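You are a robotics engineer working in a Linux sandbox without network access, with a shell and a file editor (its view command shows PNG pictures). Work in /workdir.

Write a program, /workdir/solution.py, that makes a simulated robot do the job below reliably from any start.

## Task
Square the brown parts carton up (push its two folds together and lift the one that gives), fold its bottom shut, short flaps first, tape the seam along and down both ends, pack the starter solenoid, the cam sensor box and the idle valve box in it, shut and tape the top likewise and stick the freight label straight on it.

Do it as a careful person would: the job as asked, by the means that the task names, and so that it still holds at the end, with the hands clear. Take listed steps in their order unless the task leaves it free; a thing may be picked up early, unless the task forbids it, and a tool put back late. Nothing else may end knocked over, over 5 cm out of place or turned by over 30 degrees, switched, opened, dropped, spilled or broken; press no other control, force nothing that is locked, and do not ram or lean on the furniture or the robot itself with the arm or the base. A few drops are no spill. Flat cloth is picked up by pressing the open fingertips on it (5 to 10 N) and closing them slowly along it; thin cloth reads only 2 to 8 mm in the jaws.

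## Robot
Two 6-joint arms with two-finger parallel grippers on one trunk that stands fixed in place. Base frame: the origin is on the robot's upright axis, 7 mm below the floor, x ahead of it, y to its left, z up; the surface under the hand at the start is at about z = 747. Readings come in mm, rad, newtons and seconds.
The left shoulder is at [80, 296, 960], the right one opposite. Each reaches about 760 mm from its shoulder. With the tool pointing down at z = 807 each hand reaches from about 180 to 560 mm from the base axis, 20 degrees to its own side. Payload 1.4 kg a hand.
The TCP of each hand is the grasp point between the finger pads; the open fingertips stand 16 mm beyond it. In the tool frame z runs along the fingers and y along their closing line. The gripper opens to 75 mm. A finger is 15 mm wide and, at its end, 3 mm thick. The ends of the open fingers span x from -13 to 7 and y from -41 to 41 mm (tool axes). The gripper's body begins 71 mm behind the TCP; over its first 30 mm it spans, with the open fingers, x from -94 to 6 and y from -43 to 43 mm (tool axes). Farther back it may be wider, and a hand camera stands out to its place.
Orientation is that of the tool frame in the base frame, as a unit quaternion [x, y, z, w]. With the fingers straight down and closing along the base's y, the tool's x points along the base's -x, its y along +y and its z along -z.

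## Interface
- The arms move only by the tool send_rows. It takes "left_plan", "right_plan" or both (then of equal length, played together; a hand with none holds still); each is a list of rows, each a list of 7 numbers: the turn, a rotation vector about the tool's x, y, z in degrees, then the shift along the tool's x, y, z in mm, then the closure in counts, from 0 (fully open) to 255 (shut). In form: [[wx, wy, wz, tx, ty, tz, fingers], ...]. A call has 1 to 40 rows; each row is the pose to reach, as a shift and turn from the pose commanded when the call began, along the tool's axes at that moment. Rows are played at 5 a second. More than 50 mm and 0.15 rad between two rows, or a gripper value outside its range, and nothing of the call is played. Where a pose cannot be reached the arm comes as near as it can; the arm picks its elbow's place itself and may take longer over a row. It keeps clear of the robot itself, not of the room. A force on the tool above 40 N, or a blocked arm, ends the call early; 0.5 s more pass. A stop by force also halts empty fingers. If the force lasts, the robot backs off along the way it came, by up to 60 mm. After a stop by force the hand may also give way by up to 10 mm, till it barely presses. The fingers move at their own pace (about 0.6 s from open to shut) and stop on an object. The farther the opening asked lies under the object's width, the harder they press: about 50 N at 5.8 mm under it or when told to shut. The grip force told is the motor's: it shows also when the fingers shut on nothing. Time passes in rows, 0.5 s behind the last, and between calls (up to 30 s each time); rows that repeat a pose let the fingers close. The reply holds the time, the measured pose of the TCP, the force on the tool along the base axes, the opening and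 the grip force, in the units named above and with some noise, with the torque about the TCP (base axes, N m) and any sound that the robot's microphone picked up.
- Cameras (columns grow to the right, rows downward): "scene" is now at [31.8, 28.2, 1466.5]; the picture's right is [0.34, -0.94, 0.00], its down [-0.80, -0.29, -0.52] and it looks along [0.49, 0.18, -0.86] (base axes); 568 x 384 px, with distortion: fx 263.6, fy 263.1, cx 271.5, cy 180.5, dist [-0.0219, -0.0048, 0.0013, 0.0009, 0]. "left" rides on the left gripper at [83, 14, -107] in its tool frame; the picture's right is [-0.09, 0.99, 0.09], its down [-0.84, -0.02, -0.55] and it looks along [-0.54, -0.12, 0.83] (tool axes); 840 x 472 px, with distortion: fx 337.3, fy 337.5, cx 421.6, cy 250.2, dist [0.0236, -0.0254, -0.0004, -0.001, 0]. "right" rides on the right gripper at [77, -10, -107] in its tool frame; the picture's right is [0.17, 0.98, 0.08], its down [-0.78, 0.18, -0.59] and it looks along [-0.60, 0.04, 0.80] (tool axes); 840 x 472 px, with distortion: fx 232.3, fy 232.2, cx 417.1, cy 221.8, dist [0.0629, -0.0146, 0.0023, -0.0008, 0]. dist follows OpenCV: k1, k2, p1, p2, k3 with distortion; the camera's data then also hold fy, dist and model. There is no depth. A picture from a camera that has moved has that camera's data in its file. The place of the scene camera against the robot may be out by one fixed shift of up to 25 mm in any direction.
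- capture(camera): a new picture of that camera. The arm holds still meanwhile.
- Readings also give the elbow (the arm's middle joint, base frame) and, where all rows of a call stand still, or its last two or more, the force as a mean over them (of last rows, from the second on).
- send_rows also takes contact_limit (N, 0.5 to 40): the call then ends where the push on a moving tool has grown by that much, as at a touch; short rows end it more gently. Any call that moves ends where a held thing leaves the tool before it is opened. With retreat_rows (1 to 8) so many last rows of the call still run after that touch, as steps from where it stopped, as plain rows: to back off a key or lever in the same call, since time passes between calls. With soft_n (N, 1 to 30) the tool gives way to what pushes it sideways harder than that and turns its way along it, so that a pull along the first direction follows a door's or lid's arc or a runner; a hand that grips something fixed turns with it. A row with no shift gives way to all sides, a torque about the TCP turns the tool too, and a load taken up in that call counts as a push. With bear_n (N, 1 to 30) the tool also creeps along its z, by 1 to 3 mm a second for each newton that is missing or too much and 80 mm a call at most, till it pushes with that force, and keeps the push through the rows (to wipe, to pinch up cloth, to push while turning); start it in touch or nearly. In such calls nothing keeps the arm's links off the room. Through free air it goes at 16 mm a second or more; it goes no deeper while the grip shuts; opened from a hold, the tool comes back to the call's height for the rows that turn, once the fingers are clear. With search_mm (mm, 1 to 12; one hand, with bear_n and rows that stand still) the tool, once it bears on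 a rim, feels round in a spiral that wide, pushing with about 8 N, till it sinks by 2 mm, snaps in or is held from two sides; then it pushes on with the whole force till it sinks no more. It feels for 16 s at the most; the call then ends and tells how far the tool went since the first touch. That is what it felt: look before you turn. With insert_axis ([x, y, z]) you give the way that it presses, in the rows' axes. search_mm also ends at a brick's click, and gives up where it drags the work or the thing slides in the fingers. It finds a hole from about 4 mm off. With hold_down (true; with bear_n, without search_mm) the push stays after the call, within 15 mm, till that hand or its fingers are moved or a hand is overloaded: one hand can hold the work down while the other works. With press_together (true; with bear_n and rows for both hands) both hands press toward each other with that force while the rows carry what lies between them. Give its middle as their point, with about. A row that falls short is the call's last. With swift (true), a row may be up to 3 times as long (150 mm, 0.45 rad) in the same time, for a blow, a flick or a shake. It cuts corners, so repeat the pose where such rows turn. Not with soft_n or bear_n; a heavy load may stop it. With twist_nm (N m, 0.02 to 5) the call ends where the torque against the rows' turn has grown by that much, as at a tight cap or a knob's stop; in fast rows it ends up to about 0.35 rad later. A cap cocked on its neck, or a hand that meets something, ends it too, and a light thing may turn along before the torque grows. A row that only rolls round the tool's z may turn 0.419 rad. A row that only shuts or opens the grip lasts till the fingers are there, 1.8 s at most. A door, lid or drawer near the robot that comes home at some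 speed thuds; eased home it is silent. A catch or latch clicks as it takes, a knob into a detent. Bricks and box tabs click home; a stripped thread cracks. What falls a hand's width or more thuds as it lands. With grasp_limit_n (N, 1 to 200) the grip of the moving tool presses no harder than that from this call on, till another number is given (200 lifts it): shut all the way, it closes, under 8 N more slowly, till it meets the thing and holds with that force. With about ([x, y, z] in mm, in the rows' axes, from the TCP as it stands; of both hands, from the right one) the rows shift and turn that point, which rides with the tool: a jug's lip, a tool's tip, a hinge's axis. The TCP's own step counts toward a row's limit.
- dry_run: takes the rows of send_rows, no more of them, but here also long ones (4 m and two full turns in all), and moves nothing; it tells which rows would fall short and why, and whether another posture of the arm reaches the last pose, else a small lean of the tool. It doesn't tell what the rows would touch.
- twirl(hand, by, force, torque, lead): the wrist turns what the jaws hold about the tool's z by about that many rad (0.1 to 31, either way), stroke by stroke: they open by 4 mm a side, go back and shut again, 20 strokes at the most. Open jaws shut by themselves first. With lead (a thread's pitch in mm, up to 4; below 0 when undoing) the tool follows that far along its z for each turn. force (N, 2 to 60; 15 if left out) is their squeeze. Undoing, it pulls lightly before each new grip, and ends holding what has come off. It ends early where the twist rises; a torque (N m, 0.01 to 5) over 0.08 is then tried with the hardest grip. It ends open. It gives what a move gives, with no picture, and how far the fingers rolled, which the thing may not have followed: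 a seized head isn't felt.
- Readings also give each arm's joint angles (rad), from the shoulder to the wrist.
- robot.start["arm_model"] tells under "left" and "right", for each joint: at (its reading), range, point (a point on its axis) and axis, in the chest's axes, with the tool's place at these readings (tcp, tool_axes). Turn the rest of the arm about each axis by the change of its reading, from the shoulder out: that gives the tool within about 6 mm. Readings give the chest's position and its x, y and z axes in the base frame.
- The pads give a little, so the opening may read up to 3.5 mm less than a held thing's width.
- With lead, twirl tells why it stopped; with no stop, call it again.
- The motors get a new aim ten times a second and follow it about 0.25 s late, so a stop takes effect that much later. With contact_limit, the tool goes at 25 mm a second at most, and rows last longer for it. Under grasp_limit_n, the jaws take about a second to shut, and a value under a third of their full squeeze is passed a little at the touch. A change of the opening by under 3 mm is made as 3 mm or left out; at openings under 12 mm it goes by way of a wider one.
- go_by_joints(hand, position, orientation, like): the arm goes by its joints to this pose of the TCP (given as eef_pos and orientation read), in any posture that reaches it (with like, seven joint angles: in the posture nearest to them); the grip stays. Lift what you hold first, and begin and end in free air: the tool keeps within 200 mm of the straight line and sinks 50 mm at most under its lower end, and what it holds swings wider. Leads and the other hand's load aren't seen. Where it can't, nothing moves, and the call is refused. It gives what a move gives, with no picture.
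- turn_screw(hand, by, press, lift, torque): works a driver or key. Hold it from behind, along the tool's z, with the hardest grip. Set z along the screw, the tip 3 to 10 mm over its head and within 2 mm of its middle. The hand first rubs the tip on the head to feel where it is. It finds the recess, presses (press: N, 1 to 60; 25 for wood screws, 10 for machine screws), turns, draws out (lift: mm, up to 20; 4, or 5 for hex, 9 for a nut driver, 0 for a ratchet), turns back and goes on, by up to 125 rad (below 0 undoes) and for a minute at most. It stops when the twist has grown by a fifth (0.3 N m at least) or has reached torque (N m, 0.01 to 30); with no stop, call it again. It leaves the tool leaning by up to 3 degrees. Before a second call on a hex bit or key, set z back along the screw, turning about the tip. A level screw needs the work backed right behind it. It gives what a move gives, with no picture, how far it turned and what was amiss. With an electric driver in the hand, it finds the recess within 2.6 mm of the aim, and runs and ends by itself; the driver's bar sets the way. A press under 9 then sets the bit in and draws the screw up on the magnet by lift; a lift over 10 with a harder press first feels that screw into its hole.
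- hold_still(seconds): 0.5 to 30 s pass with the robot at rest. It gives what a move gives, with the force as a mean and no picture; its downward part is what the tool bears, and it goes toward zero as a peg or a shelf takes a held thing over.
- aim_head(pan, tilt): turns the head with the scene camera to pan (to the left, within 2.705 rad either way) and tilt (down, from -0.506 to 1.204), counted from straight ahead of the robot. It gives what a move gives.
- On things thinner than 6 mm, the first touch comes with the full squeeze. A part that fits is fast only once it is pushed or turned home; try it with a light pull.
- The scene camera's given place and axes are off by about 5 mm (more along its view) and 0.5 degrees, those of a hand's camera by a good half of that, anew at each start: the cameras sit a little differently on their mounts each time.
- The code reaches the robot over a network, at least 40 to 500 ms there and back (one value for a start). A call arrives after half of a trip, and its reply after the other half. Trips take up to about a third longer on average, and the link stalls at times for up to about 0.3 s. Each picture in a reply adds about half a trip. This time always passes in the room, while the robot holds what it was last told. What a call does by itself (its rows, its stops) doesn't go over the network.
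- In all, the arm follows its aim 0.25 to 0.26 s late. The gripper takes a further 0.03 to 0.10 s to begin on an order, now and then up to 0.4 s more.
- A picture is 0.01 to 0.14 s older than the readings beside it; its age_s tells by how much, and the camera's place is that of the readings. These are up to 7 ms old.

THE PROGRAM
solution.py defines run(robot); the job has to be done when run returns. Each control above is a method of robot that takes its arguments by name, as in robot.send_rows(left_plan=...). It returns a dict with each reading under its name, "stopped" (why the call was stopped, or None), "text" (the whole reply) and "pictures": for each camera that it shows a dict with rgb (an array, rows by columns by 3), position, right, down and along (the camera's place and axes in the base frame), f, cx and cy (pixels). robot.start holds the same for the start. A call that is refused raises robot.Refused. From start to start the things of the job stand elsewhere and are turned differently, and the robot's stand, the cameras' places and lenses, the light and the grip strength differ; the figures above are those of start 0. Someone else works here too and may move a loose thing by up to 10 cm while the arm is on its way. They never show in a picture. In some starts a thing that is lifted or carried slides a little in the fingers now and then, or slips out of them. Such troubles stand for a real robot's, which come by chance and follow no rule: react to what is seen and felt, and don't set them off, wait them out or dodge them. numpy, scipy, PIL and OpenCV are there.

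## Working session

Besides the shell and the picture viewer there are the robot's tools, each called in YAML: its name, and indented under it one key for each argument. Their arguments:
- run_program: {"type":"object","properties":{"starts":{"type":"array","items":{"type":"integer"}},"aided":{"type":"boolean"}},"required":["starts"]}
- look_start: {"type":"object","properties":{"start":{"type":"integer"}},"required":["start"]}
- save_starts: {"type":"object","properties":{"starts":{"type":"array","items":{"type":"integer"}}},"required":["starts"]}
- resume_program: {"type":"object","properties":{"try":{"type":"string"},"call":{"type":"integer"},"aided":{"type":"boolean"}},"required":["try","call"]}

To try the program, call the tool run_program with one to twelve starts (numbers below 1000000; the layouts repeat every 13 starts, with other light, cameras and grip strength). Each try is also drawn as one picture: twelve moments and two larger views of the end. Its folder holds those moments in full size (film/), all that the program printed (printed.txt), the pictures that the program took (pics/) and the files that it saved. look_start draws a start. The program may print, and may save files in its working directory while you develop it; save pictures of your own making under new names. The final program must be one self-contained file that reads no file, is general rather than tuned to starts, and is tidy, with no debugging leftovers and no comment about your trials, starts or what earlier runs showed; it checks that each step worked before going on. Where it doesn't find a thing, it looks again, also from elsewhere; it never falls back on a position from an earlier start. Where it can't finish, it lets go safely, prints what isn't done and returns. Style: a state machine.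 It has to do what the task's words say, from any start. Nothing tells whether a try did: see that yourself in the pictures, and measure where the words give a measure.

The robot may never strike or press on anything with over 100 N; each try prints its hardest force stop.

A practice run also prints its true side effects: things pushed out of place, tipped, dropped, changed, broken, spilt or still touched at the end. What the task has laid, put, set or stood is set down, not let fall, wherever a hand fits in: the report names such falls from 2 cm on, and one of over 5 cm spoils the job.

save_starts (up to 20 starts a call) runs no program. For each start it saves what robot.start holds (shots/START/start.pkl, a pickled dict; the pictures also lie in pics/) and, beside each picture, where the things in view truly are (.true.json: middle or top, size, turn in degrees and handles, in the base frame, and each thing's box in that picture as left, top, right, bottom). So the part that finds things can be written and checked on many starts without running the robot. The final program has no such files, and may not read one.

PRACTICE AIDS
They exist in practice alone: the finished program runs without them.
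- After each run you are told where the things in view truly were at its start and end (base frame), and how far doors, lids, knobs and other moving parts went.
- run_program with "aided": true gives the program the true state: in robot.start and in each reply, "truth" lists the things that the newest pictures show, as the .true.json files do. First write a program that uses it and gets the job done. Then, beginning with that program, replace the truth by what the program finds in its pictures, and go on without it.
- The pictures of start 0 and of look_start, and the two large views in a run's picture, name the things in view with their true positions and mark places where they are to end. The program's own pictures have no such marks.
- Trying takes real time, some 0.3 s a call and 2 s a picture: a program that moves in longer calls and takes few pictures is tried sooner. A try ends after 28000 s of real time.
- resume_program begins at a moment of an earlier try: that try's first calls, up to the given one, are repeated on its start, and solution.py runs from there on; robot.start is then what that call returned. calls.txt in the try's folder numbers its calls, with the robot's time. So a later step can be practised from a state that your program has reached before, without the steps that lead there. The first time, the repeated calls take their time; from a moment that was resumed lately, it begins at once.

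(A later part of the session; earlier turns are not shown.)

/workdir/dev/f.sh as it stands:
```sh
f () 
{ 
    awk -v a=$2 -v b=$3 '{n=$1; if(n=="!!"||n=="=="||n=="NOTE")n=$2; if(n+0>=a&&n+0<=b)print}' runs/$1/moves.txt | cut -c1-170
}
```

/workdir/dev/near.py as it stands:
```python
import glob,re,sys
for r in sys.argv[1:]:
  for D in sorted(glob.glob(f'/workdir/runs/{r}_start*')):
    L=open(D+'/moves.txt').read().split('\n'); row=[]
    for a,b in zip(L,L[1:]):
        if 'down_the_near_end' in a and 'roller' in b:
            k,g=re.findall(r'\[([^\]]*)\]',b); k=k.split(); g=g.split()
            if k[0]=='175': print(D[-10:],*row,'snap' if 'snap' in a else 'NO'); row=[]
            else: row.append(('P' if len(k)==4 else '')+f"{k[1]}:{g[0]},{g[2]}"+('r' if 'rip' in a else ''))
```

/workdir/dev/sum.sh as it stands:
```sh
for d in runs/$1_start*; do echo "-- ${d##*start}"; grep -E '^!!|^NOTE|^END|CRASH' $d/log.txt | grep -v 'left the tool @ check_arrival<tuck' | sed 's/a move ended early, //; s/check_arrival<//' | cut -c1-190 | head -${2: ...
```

run_program:
  starts: [88,89,100,101,102,103,104,105,106,107,108,109]
  aided: true

```text
start 88: the program ran to its end; ended at 1376 s after 493 calls; force stops 0; side effects: none; picture: runs/105_start88/film.png
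truly, at the start (base frame, mm): starter solenoid middle [401.0, 238.0, 767.0], turned -20.0 degrees; brown parts carton inside top [364.0, 24.0, 827.0], turned -108.0 degrees; cam sensor box middle [281.0, 241.0, 763.0], turned 118.0 degrees; idle valve box middle [336.0, 362.0, 768.0], turned -166.0 degrees; freight label middle [487.0, 390.0, 819.0], turned -82.0 degrees; brown parts carton front bottom flap middle [320.0, 38.0, 745.0], turned to 0.0 degrees (shut 90.0, open 0.0); brown parts carton back bottom flap middle [271.0, -114.0, 755.0], turned to 0.0 degrees (shut 90.0, open 0.0); brown parts carton left bottom flap middle [334.0, 70.0, 752.0], turned to 0.0 degrees (shut 90.0, open 0.0); brown parts carton back wall middle [358.0, -142.0, 755.0], turned to 178.0 degrees (shut 90.0, open 0.0); brown parts carton left wall middle [417.0, 43.0, 752.0], turned to 2.0 degrees (shut 90.0, open 0.0); brown parts carton front top flap middle [494.0, -18.0, 745.0], turned to 0.0 degrees (shut 90.0, open 0.0); brown parts carton back top flap middle [444.0, -170.0, 755.0], turned to 0.0 degrees (shut 90.0, open 0.0); brown parts carton left top flap middle [501.0, 16.0, 752.0], turned to 0.0 degrees (shut 90.0, open 0.0); label feeder middle [512.0, 394.0, 781.0], turned -82.0 degrees
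truly, at the end (base frame, mm): brown parts carton middle [551.0, -109.0, 796.0], turned -47.0 degrees; idle valve box middle [435.0, -132.0, 775.0], turned 138.0 degrees; freight label middle [481.0, -188.0, 848.0], turned -135.0 degrees; label feeder middle [512.0, 394.0, 781.0], turned -82.0 degrees
truly, parts that move: brown parts carton front bottom flap turns from 90 (shut) to 0 (open) degrees: 0 at the start, -1.9 to 90.4 on the way, 90 at the end; brown parts carton back bottom flap turns from 90 (shut) to 0 (open) degrees: 0 at the start, -4.3 to 90.4 on the way, 90 at the end; brown parts carton left bottom flap turns from 90 (shut) to 0 (open) degrees: 0 at the start, 0 to 164.3 on the way, 89.7 at the end; brown parts carton back wall turns from 90 (shut) to 0 (open) degrees: 178 at the start, 45 to 178 on the way, 92.4 at the end; brown parts carton left wall turns from 90 (shut) to 0 (open) degrees: 2 at the start, 2 to 135 on the way, 87.6 at the end; brown parts carton front top flap turns from 90 (shut) to 0 (open) degrees: 0 at the start, -1.3 to 90.3 on the way, 90.2 at the end; brown parts carton back top flap turns from 90 (shut) to 0 (open) degrees: 0 at the start, -1.4 to 90.3 on the way, 90.2 at the end; brown parts carton left top flap turns from 90 (shut) to 0 (open) degrees: 0 at the start, -1.9 to 112.2 on the way, 89.9 at the end
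Trouble in folding the short bottom flaps: the carton looks as it did before.
The carton is packed, taped and labelled.

start 89: the program ran to its end; ended at 1240 s after 488 calls; force stops 0; side effects: none; picture: runs/105_start89/film.png
truly, at the start (base frame, mm): brown parts carton middle [411.0, -131.0, 740.0], turned -90.0 degrees; starter solenoid middle [385.0, 127.0, 763.0], turned -130.0 degrees; brown parts carton inside top [367.0, -130.0, 822.0], turned -90.0 degrees; cam sensor box middle [608.0, 79.0, 757.0], turned 121.0 degrees; idle valve box middle [451.0, 251.0, 762.0], turned -146.0 degrees; freight label middle [647.0, 199.0, 814.0], turned -113.0 degrees; brown parts carton left bottom flap middle [324.0, -95.0, 747.0], turned to 0.0 degrees (shut 90.0, open 0.0); brown parts carton front bottom flap middle [320.0, -130.0, 740.0], turned to 0.0 degrees (shut 90.0, open 0.0); brown parts carton left wall middle [412.0, -96.0, 747.0], turned to 2.0 degrees (shut 90.0, open 0.0); brown parts carton back bottom flap middle [319.0, -290.0, 750.0], turned to 0.0 degrees (shut 90.0, open 0.0); brown parts carton left top flap middle [499.0, -96.0, 747.0], turned to 0.0 degrees (shut 90.0, open 0.0); brown parts carton back wall middle [410.0, -291.0, 750.0], turned to 178.0 degrees (shut 90.0, open 0.0); brown parts carton front top flap middle [503.0, -131.0, 740.0], turned to 0.0 degrees (shut 90.0, open 0.0); brown parts carton back top flap middle [501.0, -291.0, 750.0], turned to 0.0 degrees (shut 90.0, open 0.0)
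truly, at the end (base frame, mm): brown parts carton middle [575.0, -23.0, 791.0], turned -36.0 degrees; brown parts carton inside top [526.0, -89.0, 746.0], turned -36.0 degrees; idle valve box middle [458.0, -71.0, 769.0], turned 148.0 degrees; freight label middle [509.0, -116.0, 843.0], turned -126.0 degrees; red tape gun middle [514.0, -534.0, 767.0], turned 42.0 degrees
truly, parts that move: brown parts carton left bottom flap turns from 90 (shut) to 0 (open) degrees: 0 at the start, -5.6 to 154.6 on the way, 89.7 at the end; brown parts carton front bottom flap turns from 90 (shut) to 0 (open) degrees: 0 at the start, 0 to 90.3 on the way, 90 at the end; brown parts carton left wall turns from 90 (shut) to 0 (open) degrees: 2 at the start, 2 to 135 on the way, 89.2 at the end; brown parts carton back bottom flap turns from 90 (shut) to 0 (open) degrees: 0 at the start, -2.3 to 90.3 on the way, 90 at the end; brown parts carton left top flap turns from 90 (shut) to 0 (open) degrees: 0 at the start, -2 to 114 on the way, 89.9 at the end; brown parts carton back wall turns from 90 (shut) to 0 (open) degrees: 178 at the start, 45 to 178 on the way, 90.8 at the end; brown parts carton front top flap turns from 90 (shut) to 0 (open) degrees: 0 at the start, -0.2 to 90.3 on the way, 90.2 at the end; brown parts carton back top flap turns from 90 (shut) to 0 (open) degrees: 0 at the start, -1.2 to 90.3 on the way, 90.2 at the end
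The carton is packed, taped and labelled.

start 100: the program ran to its end; ended at 1570 s after 523 calls; force stops 0; side effects: none; picture: runs/105_start100/film.png
truly, at the start (base frame, mm): brown parts carton middle [380.0, -138.0, 751.0], turned -95.0 degrees; starter solenoid middle [358.0, 230.0, 772.0], turned -124.0 degrees; brown parts carton inside top [336.0, -134.0, 832.0], turned -95.0 degrees; cam sensor box middle [284.0, 118.0, 770.0], turned 133.0 degrees; idle valve box middle [368.0, 32.0, 776.0], turned 108.0 degrees; freight label middle [517.0, 132.0, 824.0], turned -95.0 degrees; brown parts carton front bottom flap middle [289.0, -130.0, 751.0], turned to 0.0 degrees (shut 90.0, open 0.0); brown parts carton left bottom flap middle [296.0, -96.0, 757.0], turned to 0.0 degrees (shut 90.0, open 0.0); brown parts carton left wall middle [383.0, -103.0, 757.0], turned to 2.0 degrees (shut 90.0, open 0.0); brown parts carton back bottom flap middle [276.0, -290.0, 760.0], turned to 0.0 degrees (shut 90.0, open 0.0); brown parts carton back wall middle [367.0, -297.0, 760.0], turned to 178.0 degrees (shut 90.0, open 0.0); brown parts carton left top flap middle [470.0, -110.0, 757.0], turned to 0.0 degrees (shut 90.0, open 0.0); brown parts carton front top flap middle [471.0, -145.0, 751.0], turned to 0.0 degrees (shut 90.0, open 0.0); label feeder middle [543.0, 130.0, 786.0], turned -95.0 degrees; brown parts carton back top flap middle [458.0, -304.0, 760.0], turned to 0.0 degrees (shut 90.0, open 0.0); red tape gun middle [375.0, -544.0, 778.0], turned 1.0 degrees
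truly, at the end (base frame, mm): brown parts carton inside top [466.0, -108.0, 757.0], turned -38.0 degrees; idle valve box middle [420.0, -68.0, 783.0], turned -37.0 degrees; freight label middle [451.0, -136.0, 854.0], turned -128.0 degrees; red tape gun middle [373.0, -543.0, 778.0], turned 1.0 degrees; label feeder middle [543.0, 130.0, 786.0], turned -95.0 degrees
truly, parts that move: brown parts carton front bottom flap turns from 90 (shut) to 0 (open) degrees: 0 at the start, 0 to 90.3 on the way, 90 at the end; brown parts carton left bottom flap turns from 90 (shut) to 0 (open) degrees: 0 at the start, -5.6 to 155.9 on the way, 89.7 at the end; brown parts carton left wall turns from 90 (shut) to 0 (open) degrees: 2 at the start, 2 to 135 on the way, 89 at the end; brown parts carton back bottom flap turns from 90 (shut) to 0 (open) degrees: 0 at the start, -2.6 to 90.3 on the way, 90 at the end; brown parts carton back wall turns from 90 (shut) to 0 (open) degrees: 178 at the start, 45 to 178 on the way, 91 at the end; brown parts carton left top flap turns from 90 (shut) to 0 (open) degrees: 0 at the start, -0.4 to 113.9 on the way, 89.9 at the end; brown parts carton front top flap turns from 90 (shut) to 0 (open) degrees: 0 at the start, -2.1 to 90.3 on the way, 90.2 at the end; brown parts carton back top flap turns from 90 (shut) to 0 (open) degrees: 0 at the start, -1 to 90.3 on the way, 90.2 at the end
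Trouble in packing the parts: the cam sensor box does not go down into the carton.
Trouble in putting the tape gun back: the gun is no longer where it was.
The carton is packed, taped and labelled.

start 101: the program ran to its end; ended at 1331 s after 495 calls; force stops 0; side effects: none; picture: runs/105_start101/film.png
truly, at the start (base frame, mm): brown parts carton middle [407.0, 10.0, 745.0], turned -108.0 degrees; starter solenoid middle [401.0, 238.0, 767.0], turned -20.0 degrees; brown parts carton inside top [364.0, 24.0, 827.0], turned -108.0 degrees; cam sensor box middle [281.0, 241.0, 763.0], turned 118.0 degrees; idle valve box middle [336.0, 362.0, 768.0], turned -166.0 degrees; freight label middle [487.0, 390.0, 819.0], turned -82.0 degrees; brown parts carton back bottom flap middle [271.0, -114.0, 755.0], turned to 0.0 degrees (shut 90.0, open 0.0); brown parts carton front bottom flap middle [320.0, 38.0, 745.0], turned to 0.0 degrees (shut 90.0, open 0.0); brown parts carton left bottom flap middle [334.0, 70.0, 752.0], turned to 0.0 degrees (shut 90.0, open 0.0); brown parts carton back wall middle [358.0, -142.0, 755.0], turned to 178.0 degrees (shut 90.0, open 0.0); brown parts carton left wall middle [417.0, 43.0, 752.0], turned to 2.0 degrees (shut 90.0, open 0.0); label feeder middle [512.0, 394.0, 781.0], turned -82.0 degrees; brown parts carton back top flap middle [444.0, -170.0, 755.0], turned to 0.0 degrees (shut 90.0, open 0.0); brown parts carton front top flap middle [494.0, -18.0, 745.0], turned to 0.0 degrees (shut 90.0, open 0.0); brown parts carton left top flap middle [501.0, 17.0, 752.0], turned to 0.0 degrees (shut 90.0, open 0.0)
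truly, at the end (base frame, mm): brown parts carton middle [557.0, -94.0, 796.0], turned -45.0 degrees; idle valve box middle [438.0, -117.0, 775.0], turned 136.0 degrees; freight label middle [484.0, -174.0, 848.0], turned -135.0 degrees; label feeder middle [512.0, 394.0, 781.0], turned -82.0 degrees
truly, parts that move: brown parts carton back bottom flap turns from 90 (shut) to 0 (open) degrees: 0 at the start, -2.4 to 90.3 on the way, 90 at the end; brown parts carton front bottom flap turns from 90 (shut) to 0 (open) degrees: 0 at the start, -1.8 to 90.3 on the way, 90 at the end; brown parts carton left bottom flap turns from 90 (shut) to 0 (open) degrees: 0 at the start, -5.7 to 157.5 on the way, 89.7 at the end; brown parts carton back wall turns from 90 (shut) to 0 (open) degrees: 178 at the start, 45 to 178 on the way, 90.8 at the end; brown parts carton left wall turns from 90 (shut) to 0 (open) degrees: 2 at the start, 2 to 135 on the way, 89.2 at the end; brown parts carton back top flap turns from 90 (shut) to 0 (open) degrees: 0 at the start, -1.5 to 90.3 on the way, 90.2 at the end; brown parts carton front top flap turns from 90 (shut) to 0 (open) degrees: 0 at the start, 0 to 90.3 on the way, 90.2 at the end; brown parts carton left top flap turns from 90 (shut) to 0 (open) degrees: 0 at the start, -2.4 to 114.2 on the way, 89.9 at the end
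The carton is packed, taped and labelled.

start 102: the program ran to its end; ended at 1428 s after 555 calls; force stops 0; side effects: none; picture: runs/105_start102/film.png
truly, at the start (base frame, mm): brown parts carton middle [411.0, -131.0, 740.0], turned -90.0 degrees; starter solenoid middle [385.0, 127.0, 763.0], turned -130.0 degrees; brown parts carton inside top [367.0, -130.0, 822.0], turned -90.0 degrees; cam sensor box middle [608.0, 79.0, 757.0], turned 121.0 degrees; idle valve box middle [451.0, 251.0, 762.0], turned -146.0 degrees; freight label middle [647.0, 199.0, 814.0], turned -113.0 degrees; brown parts carton left bottom flap middle [324.0, -95.0, 747.0], turned to 0.0 degrees (shut 90.0, open 0.0); brown parts carton front bottom flap middle [320.0, -130.0, 740.0], turned to 0.0 degrees (shut 90.0, open 0.0); brown parts carton left wall middle [412.0, -96.0, 747.0], turned to 2.0 degrees (shut 90.0, open 0.0); brown parts carton back bottom flap middle [319.0, -290.0, 750.0], turned to 0.0 degrees (shut 90.0, open 0.0); brown parts carton back wall middle [410.0, -291.0, 750.0], turned to 178.0 degrees (shut 90.0, open 0.0); brown parts carton left top flap middle [499.0, -96.0, 747.0], turned to 0.0 degrees (shut 90.0, open 0.0); brown parts carton front top flap middle [503.0, -131.0, 740.0], turned to 0.0 degrees (shut 90.0, open 0.0); brown parts carton back top flap middle [501.0, -291.0, 750.0], turned to 0.0 degrees (shut 90.0, open 0.0)
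truly, at the end (base frame, mm): brown parts carton middle [583.0, 19.0, 791.0], turned -33.0 degrees; brown parts carton inside top [539.0, -50.0, 746.0], turned -33.0 degrees; idle valve box middle [476.0, -23.0, 769.0], turned 147.0 degrees; freight label middle [527.0, -76.0, 843.0], turned -122.0 degrees; red tape gun middle [512.0, -533.0, 767.0], turned 41.0 degrees
truly, parts that move: brown parts carton left bottom flap turns from 90 (shut) to 0 (open) degrees: 0 at the start, -5.6 to 156.2 on the way, 89.7 at the end; brown parts carton front bottom flap turns from 90 (shut) to 0 (open) degrees: 0 at the start, 0 to 90.3 on the way, 90 at the end; brown parts carton left wall turns from 90 (shut) to 0 (open) degrees: 2 at the start, 2 to 135 on the way, 89.2 at the end; brown parts carton back bottom flap turns from 90 (shut) to 0 (open) degrees: 0 at the start, -2.3 to 90.3 on the way, 90 at the end; brown parts carton back wall turns from 90 (shut) to 0 (open) degrees: 178 at the start, 45 to 178 on the way, 90.8 at the end; brown parts carton left top flap turns from 90 (shut) to 0 (open) degrees: 0 at the start, -1.1 to 112.2 on the way, 89.9 at the end; brown parts carton front top flap turns from 90 (shut) to 0 (open) degrees: 0 at the start, -0.6 to 90.3 on the way, 90.2 at the end; brown parts carton back top flap turns from 90 (shut) to 0 (open) degrees: 0 at the start, -1.3 to 90.3 on the way, 90.2 at the end
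Trouble in packing the parts: the idle valve box is not in the hand as it should be.
The carton is packed, taped and labelled.

start 103: the program ran to its end; ended at 146 s after 77 calls; force stops 0; side effects: the hand isn't clear of wj sensor box; picture: runs/105_start103/film.png
truly, at the start (base frame, mm): brown parts carton middle [414.0, -91.0, 748.0], turned -92.0 degrees; starter solenoid middle [389.0, 261.0, 768.0], turned 132.0 degrees; brown parts carton inside top [370.0, -90.0, 829.0], turned -92.0 degrees; cam sensor box middle [354.0, 73.0, 765.0], turned -13.0 degrees; idle valve box middle [506.0, 108.0, 770.0], turned 21.0 degrees; freight label middle [529.0, 262.0, 821.0], turned -101.0 degrees; brown parts carton left bottom flap middle [328.0, -53.0, 754.0], turned to 0.0 degrees (shut 90.0, open 0.0); brown parts carton front bottom flap middle [323.0, -88.0, 748.0], turned to 0.0 degrees (shut 90.0, open 0.0); brown parts carton left wall middle [416.0, -56.0, 754.0], turned to 2.0 degrees (shut 90.0, open 0.0); brown parts carton back bottom flap middle [317.0, -248.0, 757.0], turned to 0.0 degrees (shut 90.0, open 0.0); brown parts carton back wall middle [408.0, -251.0, 757.0], turned to 178.0 degrees (shut 90.0, open 0.0); brown parts carton left top flap middle [503.0, -60.0, 754.0], turned to 0.0 degrees (shut 90.0, open 0.0); brown parts carton front top flap middle [506.0, -95.0, 748.0], turned to 0.0 degrees (shut 90.0, open 0.0); brown parts carton back top flap middle [500.0, -255.0, 757.0], turned to 0.0 degrees (shut 90.0, open 0.0); label feeder middle [554.0, 257.0, 783.0], turned -101.0 degrees
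truly, at the end (base frame, mm): brown parts carton middle [414.0, -91.0, 748.0], turned -92.0 degrees; starter solenoid middle [389.0, 261.0, 768.0], turned 132.0 degrees; brown parts carton inside top [370.0, -90.0, 829.0], turned -92.0 degrees; cam sensor box middle [300.0, 141.0, 765.0], turned -1.0 degrees; idle valve box middle [506.0, 108.0, 770.0], turned 21.0 degrees; freight label middle [529.0, 262.0, 821.0], turned -101.0 degrees; brown parts carton left bottom flap middle [328.0, -53.0, 754.0], turned to 0.0 degrees (shut 90.0, open 0.0); brown parts carton left wall middle [416.0, -56.0, 754.0], turned to 2.0 degrees (shut 90.0, open 0.0); brown parts carton front bottom flap middle [323.0, -88.0, 748.0], turned to 0.0 degrees (shut 90.0, open 0.0); brown parts carton left top flap middle [503.0, -60.0, 754.0], turned to 0.0 degrees (shut 90.0, open 0.0); brown parts carton front top flap middle [506.0, -95.0, 748.0], turned to 0.0 degrees (shut 90.0, open 0.0); label feeder middle [554.0, 257.0, 783.0], turned -101.0 degrees; brown parts carton back bottom flap middle [317.0, -248.0, 757.0], turned to 0.0 degrees (shut 90.0, open 0.0); brown parts carton back wall middle [408.0, -251.0, 757.0], turned to 178.0 degrees (shut 90.0, open 0.0); brown parts carton right bottom flap middle [320.0, -283.0, 751.0], turned to -0.0 degrees (shut 90.0, open 0.0); red tape gun middle [432.0, -563.0, 775.0], turned 31.0 degrees
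truly, parts that move: brown parts carton left bottom flap turns from 90 (shut) to 0 (open) degrees: 0 at the start, 0 to 0 on the way, 0 at the end; brown parts carton front bottom flap turns from 90 (shut) to 0 (open) degrees: 0 at the start, 0 to 0 on the way, 0 at the end; brown parts carton left wall turns from 90 (shut) to 0 (open) degrees: 2 at the start, 2 to 2 on the way, 2 at the end; brown parts carton back bottom flap turns from 90 (shut) to 0 (open) degrees: 0 at the start, 0 to 0 on the way, 0 at the end; brown parts carton back wall turns from 90 (shut) to 0 (open) degrees: 178 at the start, 178 to 178 on the way, 178 at the end; brown parts carton left top flap turns from 90 (shut) to 0 (open) degrees: 0 at the start, 0 to 0 on the way, 0 at the end; brown parts carton front top flap turns from 90 (shut) to 0 (open) degrees: 0 at the start, 0 to 0 on the way, 0 at the end; brown parts carton back top flap turns from 90 (shut) to 0 (open) degrees: 0 at the start, 0 to 0 on the way, 0 at the end
Trouble in making room round the carton: the cam sensor box is not in the hand as it should be.
Trouble in making room round the carton: a move fell short.
Trouble in making room round the carton: a move fell short.
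Trouble in making room round the carton: a move fell short.
Trouble in making room round the carton: a move fell short.
Trouble in making room round the carton: a move fell short.
The hands could not be drawn clear: a move fell short.
Not done: making room round the carton, squaring the carton up, standing the carton bottom up, folding the short bottom flaps, folding the long bottom flaps, taping the bottom, turning the carton over, packing the parts, folding the short top flaps, folding the long top flaps, taping the top, sticking the label on, putting the tape gun back.

start 104: the program ran to its end; ended at 1305 s after 490 calls; force stops 0; side effects: none; picture: runs/105_start104/film.png
truly, at the start (base frame, mm): brown parts carton middle [472.0, -12.0, 748.0], turned -106.0 degrees; starter solenoid middle [343.0, 258.0, 771.0], turned -37.0 degrees; brown parts carton inside top [429.0, 1.0, 830.0], turned -106.0 degrees; cam sensor box middle [445.0, 380.0, 765.0], turned 40.0 degrees; idle valve box middle [448.0, 285.0, 770.0], turned -88.0 degrees; freight label middle [559.0, 237.0, 822.0], turned -125.0 degrees; brown parts carton front bottom flap middle [384.0, 13.0, 748.0], turned to 0.0 degrees (shut 90.0, open 0.0); brown parts carton back bottom flap middle [340.0, -140.0, 758.0], turned to 0.0 degrees (shut 90.0, open 0.0); brown parts carton left bottom flap middle [397.0, 46.0, 755.0], turned to 0.0 degrees (shut 90.0, open 0.0); brown parts carton right bottom flap middle [334.0, -175.0, 751.0], turned to -0.0 degrees (shut 90.0, open 0.0); brown parts carton back wall middle [427.0, -165.0, 758.0], turned to 178.0 degrees (shut 90.0, open 0.0); brown parts carton left wall middle [481.0, 22.0, 755.0], turned to 2.0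 degrees (shut 90.0, open 0.0); brown parts carton front top flap middle [559.0, -37.0, 748.0], turned to 0.0 degrees (shut 90.0, open 0.0); brown parts carton back top flap middle [515.0, -191.0, 758.0], turned to 0.0 degrees (shut 90.0, open 0.0); brown parts carton left top flap middle [565.0, -2.0, 755.0], turned to 0.0 degrees (shut 90.0, open 0.0); label feeder middle [580.0, 222.0, 784.0], turned -125.0 degrees
truly, at the end (base frame, mm): idle valve box middle [448.0, -50.0, 777.0], turned 147.0 degrees; freight label middle [470.0, -121.0, 852.0], turned -126.0 degrees; label feeder middle [580.0, 223.0, 784.0], turned -126.0 degrees
truly, parts that move: brown parts carton front bottom flap turns from 90 (shut) to 0 (open) degrees: 0 at the start, -0.2 to 90.3 on the way, 90 at the end; brown parts carton back bottom flap turns from 90 (shut) to 0 (open) degrees: 0 at the start, -2.4 to 90.3 on the way, 90 at the end; brown parts carton left bottom flap turns from 90 (shut) to 0 (open) degrees: 0 at the start, -6 to 155.5 on the way, 89.7 at the end; brown parts carton right bottom flap turns from 90 (shut) to 0 (open) degrees: -0 at the start, -0 to 155.1 on the way, 89.7 at the end; brown parts carton back wall turns from 90 (shut) to 0 (open) degrees: 178 at the start, 45 to 178 on the way, 90.8 at the end; brown parts carton left wall turns from 90 (shut) to 0 (open) degrees: 2 at the start, 2 to 135 on the way, 89.2 at the end; brown parts carton front top flap turns from 90 (shut) to 0 (open) degrees: 0 at the start, 0 to 90.3 on the way, 90.2 at the end; brown parts carton back top flap turns from 90 (shut) to 0 (open) degrees: 0 at the start, -1.5 to 90.3 on the way, 90.2 at the end
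Trouble in putting the tape gun back: a move ended early, stopped in row 7 (right hand): the held thing left the tool.
The carton is packed, taped and labelled.

start 105: the program ran to its end; ended at 1222 s after 473 calls; force stops 0; side effects: none; picture: runs/105_start105/film.png
truly, at the start (base frame, mm): brown parts carton middle [507.0, -181.0, 739.0], turned -121.0 degrees; starter solenoid middle [403.0, 139.0, 761.0], turned -6.0 degrees; brown parts carton inside top [469.0, -158.0, 821.0], turned -121.0 degrees; cam sensor box middle [401.0, 310.0, 757.0], turned 66.0 degrees; idle valve box middle [541.0, 74.0, 762.0], turned 10.0 degrees; freight label middle [493.0, 260.0, 812.0], turned -98.0 degrees; brown parts carton front bottom flap middle [429.0, -134.0, 739.0], turned to 0.0 degrees (shut 90.0, open 0.0); brown parts carton left bottom flap middle [450.0, -106.0, 746.0], turned to 0.0 degrees (shut 90.0, open 0.0); label feeder middle [518.0, 257.0, 775.0], turned -98.0 degrees; brown parts carton back bottom flap middle [347.0, -272.0, 748.0], turned to 0.0 degrees (shut 90.0, open 0.0); brown parts carton right bottom flap middle [333.0, -304.0, 742.0], turned to -0.0 degrees (shut 90.0, open 0.0); brown parts carton left wall middle [525.0, -151.0, 746.0], turned to 2.0 degrees (shut 90.0, open 0.0); brown parts carton back wall middle [426.0, -318.0, 748.0], turned to 178.0 degrees (shut 90.0, open 0.0); brown parts carton left top flap middle [601.0, -195.0, 746.0], turned to 0.0 degrees (shut 90.0, open 0.0); brown parts carton front top flap middle [586.0, -228.0, 739.0], turned to 0.0 degrees (shut 90.0, open 0.0); brown parts carton back top flap middle [504.0, -365.0, 748.0], turned to 0.0 degrees (shut 90.0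, open 0.0)
truly, at the end (base frame, mm): brown parts carton middle [573.0, -97.0, 790.0], turned -42.0 degrees; idle valve box middle [462.0, -127.0, 769.0], turned -41.0 degrees; freight label middle [543.0, -141.0, 842.0], turned -131.0 degrees; label feeder middle [518.0, 257.0, 775.0], turned -98.0 degrees; red tape gun middle [398.0, -538.0, 766.0], turned 17.0 degrees
truly, parts that move: brown parts carton front bottom flap turns from 90 (shut) to 0 (open) degrees: 0 at the start, 0 to 90.3 on the way, 90 at the end; brown parts carton left bottom flap turns from 90 (shut) to 0 (open) degrees: 0 at the start, -5.7 to 154.6 on the way, 89.7 at the end; brown parts carton back bottom flap turns from 90 (shut) to 0 (open) degrees: 0 at the start, -2.4 to 90.3 on the way, 90 at the end; brown parts carton right bottom flap turns from 90 (shut) to 0 (open) degrees: -0 at the start, -0 to 153.8 on the way, 89.7 at the end; brown parts carton left wall turns from 90 (shut) to 0 (open) degrees: 2 at the start, 2 to 135 on the way, 89.2 at the end; brown parts carton back wall turns from 90 (shut) to 0 (open) degrees: 178 at the start, 45 to 178 on the way, 90.8 at the end; brown parts carton left top flap turns from 90 (shut) to 0 (open) degrees: 0 at the start, -1.1 to 115.4 on the way, 89.9 at the end; brown parts carton front top flap turns from 90 (shut) to 0 (open) degrees: 0 at the start, -0.3 to 90.3 on the way, 90.2 at the end
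The carton is packed, taped and labelled.

start 106: the program ran to its end; ended at 1461 s after 481 calls; force stops 0; side effects: none; picture: runs/105_start106/film.png
truly, at the start (base frame, mm): brown parts carton middle [365.0, -111.0, 748.0], turned -109.0 degrees; starter solenoid middle [512.0, 120.0, 770.0], turned -110.0 degrees; brown parts carton inside top [323.0, -96.0, 830.0], turned -109.0 degrees; cam sensor box middle [597.0, 25.0, 766.0], turned 97.0 degrees; idle valve box middle [606.0, 248.0, 771.0], turned -39.0 degrees; freight label middle [737.0, -60.0, 822.0], turned -138.0 degrees; brown parts carton back bottom flap middle [227.0, -233.0, 758.0], turned to 0.0 degrees (shut 90.0, open 0.0); brown parts carton back wall middle [313.0, -262.0, 758.0], turned to 178.0 degrees (shut 90.0, open 0.0); brown parts carton front bottom flap middle [278.0, -81.0, 748.0], turned to 0.0 degrees (shut 90.0, open 0.0); brown parts carton left bottom flap middle [293.0, -49.0, 755.0], turned to 0.0 degrees (shut 90.0, open 0.0); brown parts carton left wall middle [376.0, -77.0, 755.0], turned to 2.0 degrees (shut 90.0, open 0.0); brown parts carton right bottom flap middle [219.0, -267.0, 751.0], turned to -0.0 degrees (shut 90.0, open 0.0); brown parts carton back top flap middle [400.0, -292.0, 758.0], turned to 0.0 degrees (shut 90.0, open 0.0); brown parts carton front top flap middle [451.0, -140.0, 748.0], turned to 0.0 degrees (shut 90.0, open 0.0); brown parts carton left top flap middle [459.0, -106.0, 755.0], turned to 0.0 degrees (shut 90.0, open 0.0); red tape gun middle [241.0, -475.0, 776.0], turned 2.0 degrees
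truly, at the end (base frame, mm): brown parts carton middle [517.0, -88.0, 799.0], turned -42.0 degrees; idle valve box middle [410.0, -116.0, 779.0], turned 141.0 degrees; freight label middle [441.0, -170.0, 852.0], turned -133.0 degrees; red tape gun middle [242.0, -480.0, 776.0], turned 0.0 degrees
truly, parts that move: brown parts carton back bottom flap turns from 90 (shut) to 0 (open) degrees: 0 at the start, -2.7 to 90.3 on the way, 90 at the end; brown parts carton back wall turns from 90 (shut) to 0 (open) degrees: 178 at the start, 45 to 178 on the way, 92.4 at the end; brown parts carton front bottom flap turns from 90 (shut) to 0 (open) degrees: 0 at the start, -0.1 to 90.3 on the way, 90 at the end; brown parts carton left bottom flap turns from 90 (shut) to 0 (open) degrees: 0 at the start, -5.6 to 154.6 on the way, 89.7 at the end; brown parts carton left wall turns from 90 (shut) to 0 (open) degrees: 2 at the start, 2 to 135 on the way, 87.6 at the end; brown parts carton right bottom flap turns from 90 (shut) to 0 (open) degrees: -0 at the start, -0.1 to 154.1 on the way, 89.7 at the end; brown parts carton back top flap turns from 90 (shut) to 0 (open) degrees: 0 at the start, -1.1 to 90.3 on the way, 90.2 at the end; brown parts carton front top flap turns from 90 (shut) to 0 (open) degrees: 0 at the start, -1.5 to 90.3 on the way, 90.2 at the end
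The carton is packed, taped and labelled.

start 107: the program ran to its end; ended at 1346 s after 474 calls; force stops 0; side effects: none; picture: runs/105_start107/film.png
truly, at the start (base frame, mm): brown parts carton middle [473.0, -12.0, 749.0], turned -85.0 degrees; starter solenoid middle [269.0, 169.0, 771.0], turned -92.0 degrees; brown parts carton inside top [429.0, -16.0, 830.0], turned -85.0 degrees; cam sensor box middle [403.0, 209.0, 767.0], turned -46.0 degrees; idle valve box middle [433.0, 325.0, 772.0], turned -55.0 degrees; freight label middle [591.0, 174.0, 822.0], turned -100.0 degrees; brown parts carton front bottom flap middle [382.0, -20.0, 749.0], turned to 0.0 degrees (shut 90.0, open 0.0); brown parts carton left bottom flap middle [383.0, 15.0, 755.0], turned to 0.0 degrees (shut 90.0, open 0.0); brown parts carton back bottom flap middle [397.0, -179.0, 758.0], turned to 0.0 degrees (shut 90.0, open 0.0); brown parts carton left wall middle [470.0, 23.0, 755.0], turned to 2.0 degrees (shut 90.0, open 0.0); brown parts carton back wall middle [488.0, -171.0, 758.0], turned to 178.0 degrees (shut 90.0, open 0.0); brown parts carton left top flap middle [557.0, 31.0, 755.0], turned to 0.0 degrees (shut 90.0, open 0.0); brown parts carton front top flap middle [564.0, -3.0, 749.0], turned to 0.0 degrees (shut 90.0, open 0.0); label feeder middle [617.0, 170.0, 784.0], turned -100.0 degrees; brown parts carton back top flap middle [579.0, -163.0, 758.0], turned to 0.0 degrees (shut 90.0, open 0.0)
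truly, at the end (base frame, mm): brown parts carton middle [536.0, -62.0, 799.0], turned -40.0 degrees; idle valve box middle [427.0, -85.0, 779.0], turned -39.0 degrees; freight label middle [466.0, -150.0, 852.0], turned -130.0 degrees; red tape gun middle [466.0, -458.0, 776.0], turned 57.0 degrees; label feeder middle [617.0, 170.0, 784.0], turned -100.0 degrees
truly, parts that move: brown parts carton front bottom flap turns from 90 (shut) to 0 (open) degrees: 0 at the start, -1.6 to 90.3 on the way, 90 at the end; brown parts carton left bottom flap turns from 90 (shut) to 0 (open) degrees: 0 at the start, -5.8 to 154.3 on the way, 89.7 at the end; brown parts carton back bottom flap turns from 90 (shut) to 0 (open) degrees: 0 at the start, -2.7 to 90.3 on the way, 90 at the end; brown parts carton left wall turns from 90 (shut) to 0 (open) degrees: 2 at the start, 2 to 135 on the way, 89.1 at the end; brown parts carton back wall turns from 90 (shut) to 0 (open) degrees: 178 at the start, 45 to 178 on the way, 90.9 at the end; brown parts carton left top flap turns from 90 (shut) to 0 (open) degrees: 0 at the start, -2.6 to 113.3 on the way, 89.9 at the end; brown parts carton front top flap turns from 90 (shut) to 0 (open) degrees: 0 at the start, -0.1 to 90.3 on the way, 90.2 at the end; brown parts carton back top flap turns from 90 (shut) to 0 (open) degrees: 0 at the start, -1.1 to 90.3 on the way, 90.2 at the end
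Trouble in packing the parts: the cam sensor box is not in the hand as it should be.
The carton is packed, taped and labelled.

start 108: the program ran to its end; ended at 1296 s after 477 calls; force stops 0; side effects: none; picture: runs/105_start108/film.png
truly, at the start (base frame, mm): brown parts carton middle [457.0, -135.0, 747.0], turned -73.0 degrees; starter solenoid middle [523.0, 266.0, 768.0], turned 67.0 degrees; brown parts carton inside top [414.0, -147.0, 828.0], turned -73.0 degrees; cam sensor box middle [398.0, 67.0, 767.0], turned -36.0 degrees; idle valve box middle [515.0, 100.0, 772.0], turned -178.0 degrees; freight label middle [692.0, 113.0, 820.0], turned -83.0 degrees; brown parts carton front bottom flap middle [369.0, -161.0, 747.0], turned to 0.0 degrees (shut 90.0, open 0.0); brown parts carton left bottom flap middle [363.0, -126.0, 753.0], turned to 0.0 degrees (shut 90.0, open 0.0); brown parts carton back bottom flap middle [415.0, -314.0, 756.0], turned to 0.0 degrees (shut 90.0, open 0.0); brown parts carton left wall middle [447.0, -101.0, 753.0], turned to 2.0 degrees (shut 90.0, open 0.0); brown parts carton back wall middle [502.0, -288.0, 756.0], turned to 178.0 degrees (shut 90.0, open 0.0); brown parts carton left top flap middle [530.0, -76.0, 753.0], turned to 0.0 degrees (shut 90.0, open 0.0); brown parts carton front top flap middle [544.0, -109.0, 747.0], turned to 0.0 degrees (shut 90.0, open 0.0); brown parts carton back top flap middle [590.0, -262.0, 756.0], turned to 0.0 degrees (shut 90.0, open 0.0)
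truly, at the end (base frame, mm): brown parts carton middle [589.0, -12.0, 797.0], turned -33.0 degrees; brown parts carton inside top [545.0, -81.0, 753.0], turned -33.0 degrees; idle valve box middle [496.0, -43.0, 779.0], turned 148.0 degrees; freight label middle [535.0, -105.0, 850.0], turned -123.0 degrees; red tape gun middle [527.0, -545.0, 774.0], turned -35.0 degrees
truly, parts that move: brown parts carton front bottom flap turns from 90 (shut) to 0 (open) degrees: 0 at the start, 0 to 90.3 on the way, 90 at the end; brown parts carton left bottom flap turns from 90 (shut) to 0 (open) degrees: 0 at the start, -5.6 to 155.4 on the way, 89.7 at the end; brown parts carton back bottom flap turns from 90 (shut) to 0 (open) degrees: 0 at the start, -2.9 to 90.3 on the way, 90 at the end; brown parts carton left wall turns from 90 (shut) to 0 (open) degrees: 2 at the start, 2 to 135 on the way, 87.6 at the end; brown parts carton back wall turns from 90 (shut) to 0 (open) degrees: 178 at the start, 45 to 178 on the way, 92.4 at the end; brown parts carton left top flap turns from 90 (shut) to 0 (open) degrees: 0 at the start, -0.9 to 114.1 on the way, 89.9 at the end; brown parts carton front top flap turns from 90 (shut) to 0 (open) degrees: 0 at the start, -0.1 to 90.3 on the way, 90.2 at the end; brown parts carton back top flap turns from 90 (shut) to 0 (open) degrees: 0 at the start, -2.7 to 90.3 on the way, 90.2 at the end
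The carton is packed, taped and labelled.

start 109: the program ran to its end; ended at 553 s after 219 calls; force stops 0; side effects: none; picture: runs/105_start109/film.png
truly, at the start (base frame, mm): brown parts carton middle [499.0, -122.0, 735.0], turned -95.0 degrees; starter solenoid middle [384.0, 223.0, 757.0], turned 78.0 degrees; brown parts carton inside top [454.0, -119.0, 816.0], turned -95.0 degrees; cam sensor box middle [529.0, 245.0, 752.0], turned 124.0 degrees; idle valve box middle [516.0, 104.0, 756.0], turned 44.0 degrees; freight label middle [635.0, 148.0, 808.0], turned -95.0 degrees; brown parts carton back bottom flap middle [395.0, -274.0, 744.0], turned to 0.0 degrees (shut 90.0, open 0.0); brown parts carton front bottom flap middle [407.0, -115.0, 735.0], turned to 0.0 degrees (shut 90.0, open 0.0); brown parts carton left bottom flap middle [414.0, -80.0, 741.0], turned to 0.0 degrees (shut 90.0, open 0.0); brown parts carton back wall middle [486.0, -281.0, 744.0], turned to 178.0 degrees (shut 90.0, open 0.0); brown parts carton left wall middle [501.0, -87.0, 741.0], turned to 2.0 degrees (shut 90.0, open 0.0); brown parts carton back top flap middle [577.0, -289.0, 744.0], turned to 0.0 degrees (shut 90.0, open 0.0); brown parts carton front top flap middle [590.0, -129.0, 735.0], turned to 0.0 degrees (shut 90.0, open 0.0); brown parts carton left top flap middle [588.0, -94.0, 741.0], turned to 0.0 degrees (shut 90.0, open 0.0); red tape gun middle [481.0, -535.0, 762.0], turned -39.0 degrees
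truly, at the end (base frame, mm): brown parts carton middle [429.0, -230.0, 735.0], turned 145.0 degrees; starter solenoid middle [384.0, 223.0, 757.0], turned 78.0 degrees; cam sensor box middle [529.0, 245.0, 752.0], turned 124.0 degrees; idle valve box middle [517.0, 106.0, 756.0], turned 43.0 degrees; freight label middle [635.0, 148.0, 808.0], turned -95.0 degrees; brown parts carton back top flap middle [366.0, -298.0, 899.0], turned to -2.2 degrees (shut 90.0, open 0.0); red tape gun middle [446.0, -570.0, 762.0], turned 32.0 degrees; brown parts carton left top flap middle [468.0, -365.0, 816.0], turned to 1.2 degrees (shut 90.0, open 0.0); brown parts carton right top flap middle [277.0, -229.0, 816.0], turned to -2.9 degrees (shut 90.0, open 0.0); brown parts carton front top flap middle [377.0, -305.0, 739.0], turned to 6.4 degrees (shut 90.0, open 0.0)
truly, parts that move: brown parts carton back bottom flap turns from 90 (shut) to 0 (open) degrees: 0 at the start, -25.6 to 2.7 on the way, -7.9 at the end; brown parts carton front bottom flap turns from 90 (shut) to 0 (open) degrees: 0 at the start, -3.8 to 0.3 on the way, 0 at the end; brown parts carton left bottom flap turns from 90 (shut) to 0 (open) degrees: 0 at the start, -5.6 to 53.1 on the way, 25.1 at the end; brown parts carton back wall turns from 90 (shut) to 0 (open) degrees: 178 at the start, 45 to 178 on the way, 94.5 at the end; brown parts carton left wall turns from 90 (shut) to 0 (open) degrees: 2 at the start, 2 to 135 on the way, 85.5 at the end; brown parts carton back top flap turns from 90 (shut) to 0 (open) degrees: 0 at the start, -15.7 to 2 on the way, -2.2 at the end; brown parts carton front top flap turns from 90 (shut) to 0 (open) degrees: 0 at the start, 0 to 18.8 on the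 way, 6.4 at the end; brown parts carton left top flap turns from 90 (shut) to 0 (open) degrees: 0 at the start, 0 to 1.2 on the way, 1.2 at the end
Trouble in folding the long bottom flaps: something keeps a flap from folding.
Trouble in folding the long bottom flaps: a long flap does not shut.
Trouble in folding the long bottom flaps: something keeps a flap from folding.
Trouble in folding the long bottom flaps: the carton does not look as it should.
Trouble in folding the long bottom flaps: the carton does not look as it should.
Trouble in folding the long bottom flaps: the carton does not look as it should.
Not done: folding the long bottom flaps, taping the bottom, turning the carton over, packing the parts, folding the short top flaps, folding the long top flaps, taping the top, sticking the label on, putting the tape gun back.
```

```bash
cd /workdir && bash dev/sum.sh 105; for d in runs/105_start*; do grep -E 'down_the_near_end<tape l\[' $d/moves.txt | awk 'NR%2==0' | grep -o 'd\[[^]]*\]' | tr '\n' ' '; done; echo; python3 dev/near.py 105 | cut -c9-
```

```text
-- 100
!! 300 the cam sensor box does not go down into the carton @ put_in<pack<step<run
!! 508 the gun is no longer where it was @ confirm<lift_gun<move_gun<put_gun_back
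END 523 done 1570 s cpu 385
-- 101
END 495 done 1331 s cpu 400
-- 102
!! 296 the idle valve box is not in the hand as it should be @ check_held<fetch<put_in<pack
END 555 done 1428 s cpu 192
-- 103
!! 59 the cam sensor box is not in the hand as it should be @ check_held<fetch<restage<make_room
NOTE 62 ["left hand out of reach, approached as far as the arm can: row 3 (row 3: the arm would meet the robot's body; short by 4.0 mm and 0.0 rad)"]
!! 62 a move fell short @ back_off<withdraw<step
NOTE 65 ["left hand out of reach, approached as far as the arm can: row 2 (row 2: the arm would meet the robot's body; short by 13.0 mm and 0.0 rad)"]
!! 65 a move fell short @ back_off<withdraw<step
NOTE 68 ["left hand out of reach, approached as far as the arm can: row 2 (row 2: the arm would meet the robot's body; short by 14.0 mm and 0.0 rad)"]
!! 68 a move fell short @ back_off<withdraw<step
NOTE 71 ["left hand out of reach, approached as far as the arm can: row 2 (row 2: the arm would meet the robot's body; short by 14.0 mm and 0.0 rad)"]
-- 104
!! 473 stopped in row 7 (right hand): the held thing left the tool @ move_gun<put_gun_back<step
END 490 done 1305 s cpu 151
-- 105
END 473 done 1222 s cpu 190
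-- 106
END 481 done 1460 s cpu 155
-- 107
!! 282 stopped in row 6 (left hand): the held thing left the tool @ fetch<put_in<pack
!! 283 the cam sensor box is not in the hand as it should be @ check_held<fetch<put_in<pack
END 474 done 1346 s cpu 88
-- 108
NOTE 110 ["left hand out of reach, approached as far as the arm can: row 1 (row 1: the arm can't take that pose from this posture; short by 0.0 mm and 0.052 rad)"]
END 477 done 1296 s cpu 183
-- 109
!! 165 something keeps a flap from folding @ bend<fold_long<fold_bottom_long<step
!! 185 a long flap does not shut @ press_shut<fold_long<fold_bottom_long<step
!! 209 something keeps a flap from folding @ bend<fold_long<fold_bottom_long<step
!! 214 the carton does not look as it should @ relook<step<run<run
!! 216 the carton does not look as it should @ relook<step<run<run
!! 218 the carton does not look as it should @ relook<step<run<run
END 219 fold_bottom_long 553 s cpu 68
-- 88
!! 146 the carton looks as it did before @ fold_bottom_short<step<run<run
END 493 done 1376 s cpu 173
-- 89
END 488 done 1240 s cpu 146
d[0 -1 -3] d[-2 0 -2] d[-1 2 -5] d[-2 -3 -3] d[1 0 -3] d[-1 -1 -6] d[-2 -1 -2] d[-1 -2 -2] d[-1 1 -5] d[0 0 -2] d[-1 -3 -3] d[2 -1 -4] d[0 1 -2] d[0 -2 -3] d[-1 -1 -2] d[-1 1 -4] d[0 -1 -4] d[-1 -2 -4] d[-2 -1 -3] d[-2 0 -6] 
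00 12:108,12r -6:137,-2 -14:136,-10 P-27:129,-18r P-58:129,-47r snap
00 12:105,9r -6:138,-2 -14:134,-11 -11:134,-11 -8:135,-7 P-21:93,9 -8:136,-4 -20:136,-16 -16:135,-14 P-29:128,-20r P-58:128,-49r snap
01 12:103,8r -6:139,-4 -12:135,-9 P-25:126,-15r P-58:126,-48r snap
01 12:104,7r -6:139,-4 -12:135,-9 P-25:126,-18r P-58:127,-51r snap
02 12:108,8r -6:138,-5 -11:134,-9 P-24:127,-17r P-58:127,-52r snap
02 12:106,7r -6:139,-4 -12:134,-9 P-25:125,-18r P-58:125,-52r snap
04 12:106,6r -6:137,-4 -12:136,-10 P-25:127,-17r P-58:127,-52r snap
04 12:103,7r -6:138,-4 -12:135,-10 P-25:125,-19r P-58:125,-53r snap
05 12:105,10r -6:140,-2 -14:133,-10 P-27:129,-15r P-58:129,-46r snap
05 12:106,12r -6:138,-3 -13:135,-10 P-26:131,-16r P-58:131,-50r snap
06 12:106,8r -6:139,-6 -10:135,-8 P-23:123,-15r P-58:124,-52r snap
06 12:106,7r -6:141,-6 -10:133,-10 P-23:125,-20r P-58:125,-56r snap
07 12:104,8r -6:139,-5 -11:135,-9 P-24:126,-16r P-58:126,-49r snap
07 12:107,6r -6:140,-4 -12:134,-9 P-25:124,-19r P-58:125,-53r snap
08 12:104,8r -6:139,-4 -12:134,-9 P-25:126,-14r P-58:126,-50r snap
08 12:105,6r -6:139,-2 -14:134,-11 -11:135,-10 P-24:126,-16r P-58:126,-51r snap
88 12:105,7r -6:139,-3 -13:133,-10 P-26:128,-16r P-58:127,-48r snap
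88 12:107,6r -6:140,-3 -13:134,-10 P-26:125,-20r P-58:125,-53r snap
89 12:105,8r -6:138,-4 -12:135,-9 P-25:126,-17r P-58:126,-52r snap
89 12:107,8r -6:138,-4 -12:135,-9 P-25:125,-19r P-58:125,-53r snap
```

```bash
cd /workdir && . dev/f.sh; f 105_start103 55 65 | cut -c1-170; echo; awk '/fold_bottom_short 0/{p=1} p' runs/105_start109/log.txt | head -22 | cut -c1-170
```

```text
  55 travel<park r[168 -599 1004] d[1 -1 -1] r[0 0 0] F[0 0 1] o54.7
55 restage [0 0 0]
55  place restage [370 120 -12] 19
  56 travel<fetch l[339 80 860] d[0 3 -1] r[0 0 0] F[0 0 1] o66.9
57  confirm cam sensor box [358 73 -12] [356 72 -12] 0.96 0.91 T[354 73 765 -13 0]
  58 descend<fetch l[347 70 787] d[10 -7 12] r[-2 -3 0] F[0 0 3] o66.9
  59 fetch<restage l[337 78 776] d[0 1 0] r[0 0 0] F[0 0 0] o0.0
!! 59 the cam sensor box is not in the hand as it should be @ check_held<fetch<restage<make_room
== 59 make_room 1 119 s cpu 12
  60 withdraw<step l[337 78 776] d[0 1 0] r[0 0 0] F[0 0 1] o0.0 r[168 -599 1004] d[1 -1 -1] r[0 0 0] F[0 0 0] o54.7
  61 withdraw<step l[337 77 776] d[0 0 1] r[-1 0 0] F[0 1 0] o20.1
NOTE 62 ["left hand out of reach, approached as far as the arm can: row 3 (row 3: the arm would meet the robot's body; short by 4.0 mm and 0.0 rad)"]
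!! 62 a move fell short @ check_arrival<back_off<withdraw<step
  62 back_off<withdraw l[321 80 795] d[0 0 0] r[0 0 0] F[1 0 0] o20.1
== 62 make_room 2 124 s cpu 12
  63 withdraw<step l[321 80 795] d[0 0 0] r[0 0 0] F[0 0 0] o20.1 r[168 -599 1004] d[1 -1 -1] r[0 0 0] F[0 -1 0] o54.7
  64 withdraw<step l[321 80 795] d[0 0 0] r[0 0 0] F[1 0 -1] o39.9
NOTE 65 ["left hand out of reach, approached as far as the arm can: row 2 (row 2: the arm would meet the robot's body; short by 13.0 mm and 0.0 rad)"]
!! 65 a move fell short @ check_arrival<back_off<withdraw<step
  65 back_off<withdraw l[321 80 795] d[0 0 0] r[0 0 0] F[1 0 0] o39.9
== 65 make_room 3 128 s cpu 12

== 88 fold_bottom_short 0 222 s cpu 27
88 bend 1 0
98  seen 0 [443 -119 100] d [10 -6 6] 84 [26 0 0 0] [81 81] |  |[536 -117 864] y97 t90
98 tuck 0
98 steady 1
117  seen 0 [440 -120 104] d [-3 -1 4] 82 [88 0 0 0] [92 94] |  |[534 -116 864] y100 t90
117 bend 1 2
127  seen 0 [432 -118 107] d [-8 2 3] 86 [88 0 24 0] [82 81] |  |[524 -103 864] y105 t90
127 tuck 2
127 steady 1
146  seen 0 [422 -114 109] d [-10 4 2] 80 [88 0 88 0] [89 89] |  |[515 -105 864] y106 t90
== 146 fold_bottom_long 0 359 s cpu 32
146  place settle [480 -105 144] 16
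146 carry [480 -105 144]
157  seen 0 [490 -109 143] d [10 -4 -1] 84 [88 0 88 0] [88] |  |[550 -50 864] y143 t90
157 bend 1 1
!! 165 something keeps a flap from folding @ bend<fold_long<fold_bottom_long<step
== 165 fold_bottom_long 1 407 s cpu 35
170  seen 0 [468 -130 119] d [-22 -21 -25] 85 [88 20 88 0] [51 85] |  |[555 -101 864] y116 t90
170  place settle [480 -105 144] 16
170 carry [480 -105 144]
181  seen 0 [494 -121 145] d [14 -16 1] 81 [88 17 88 0] [92] |  |[555 -63 864] y145 t90
```

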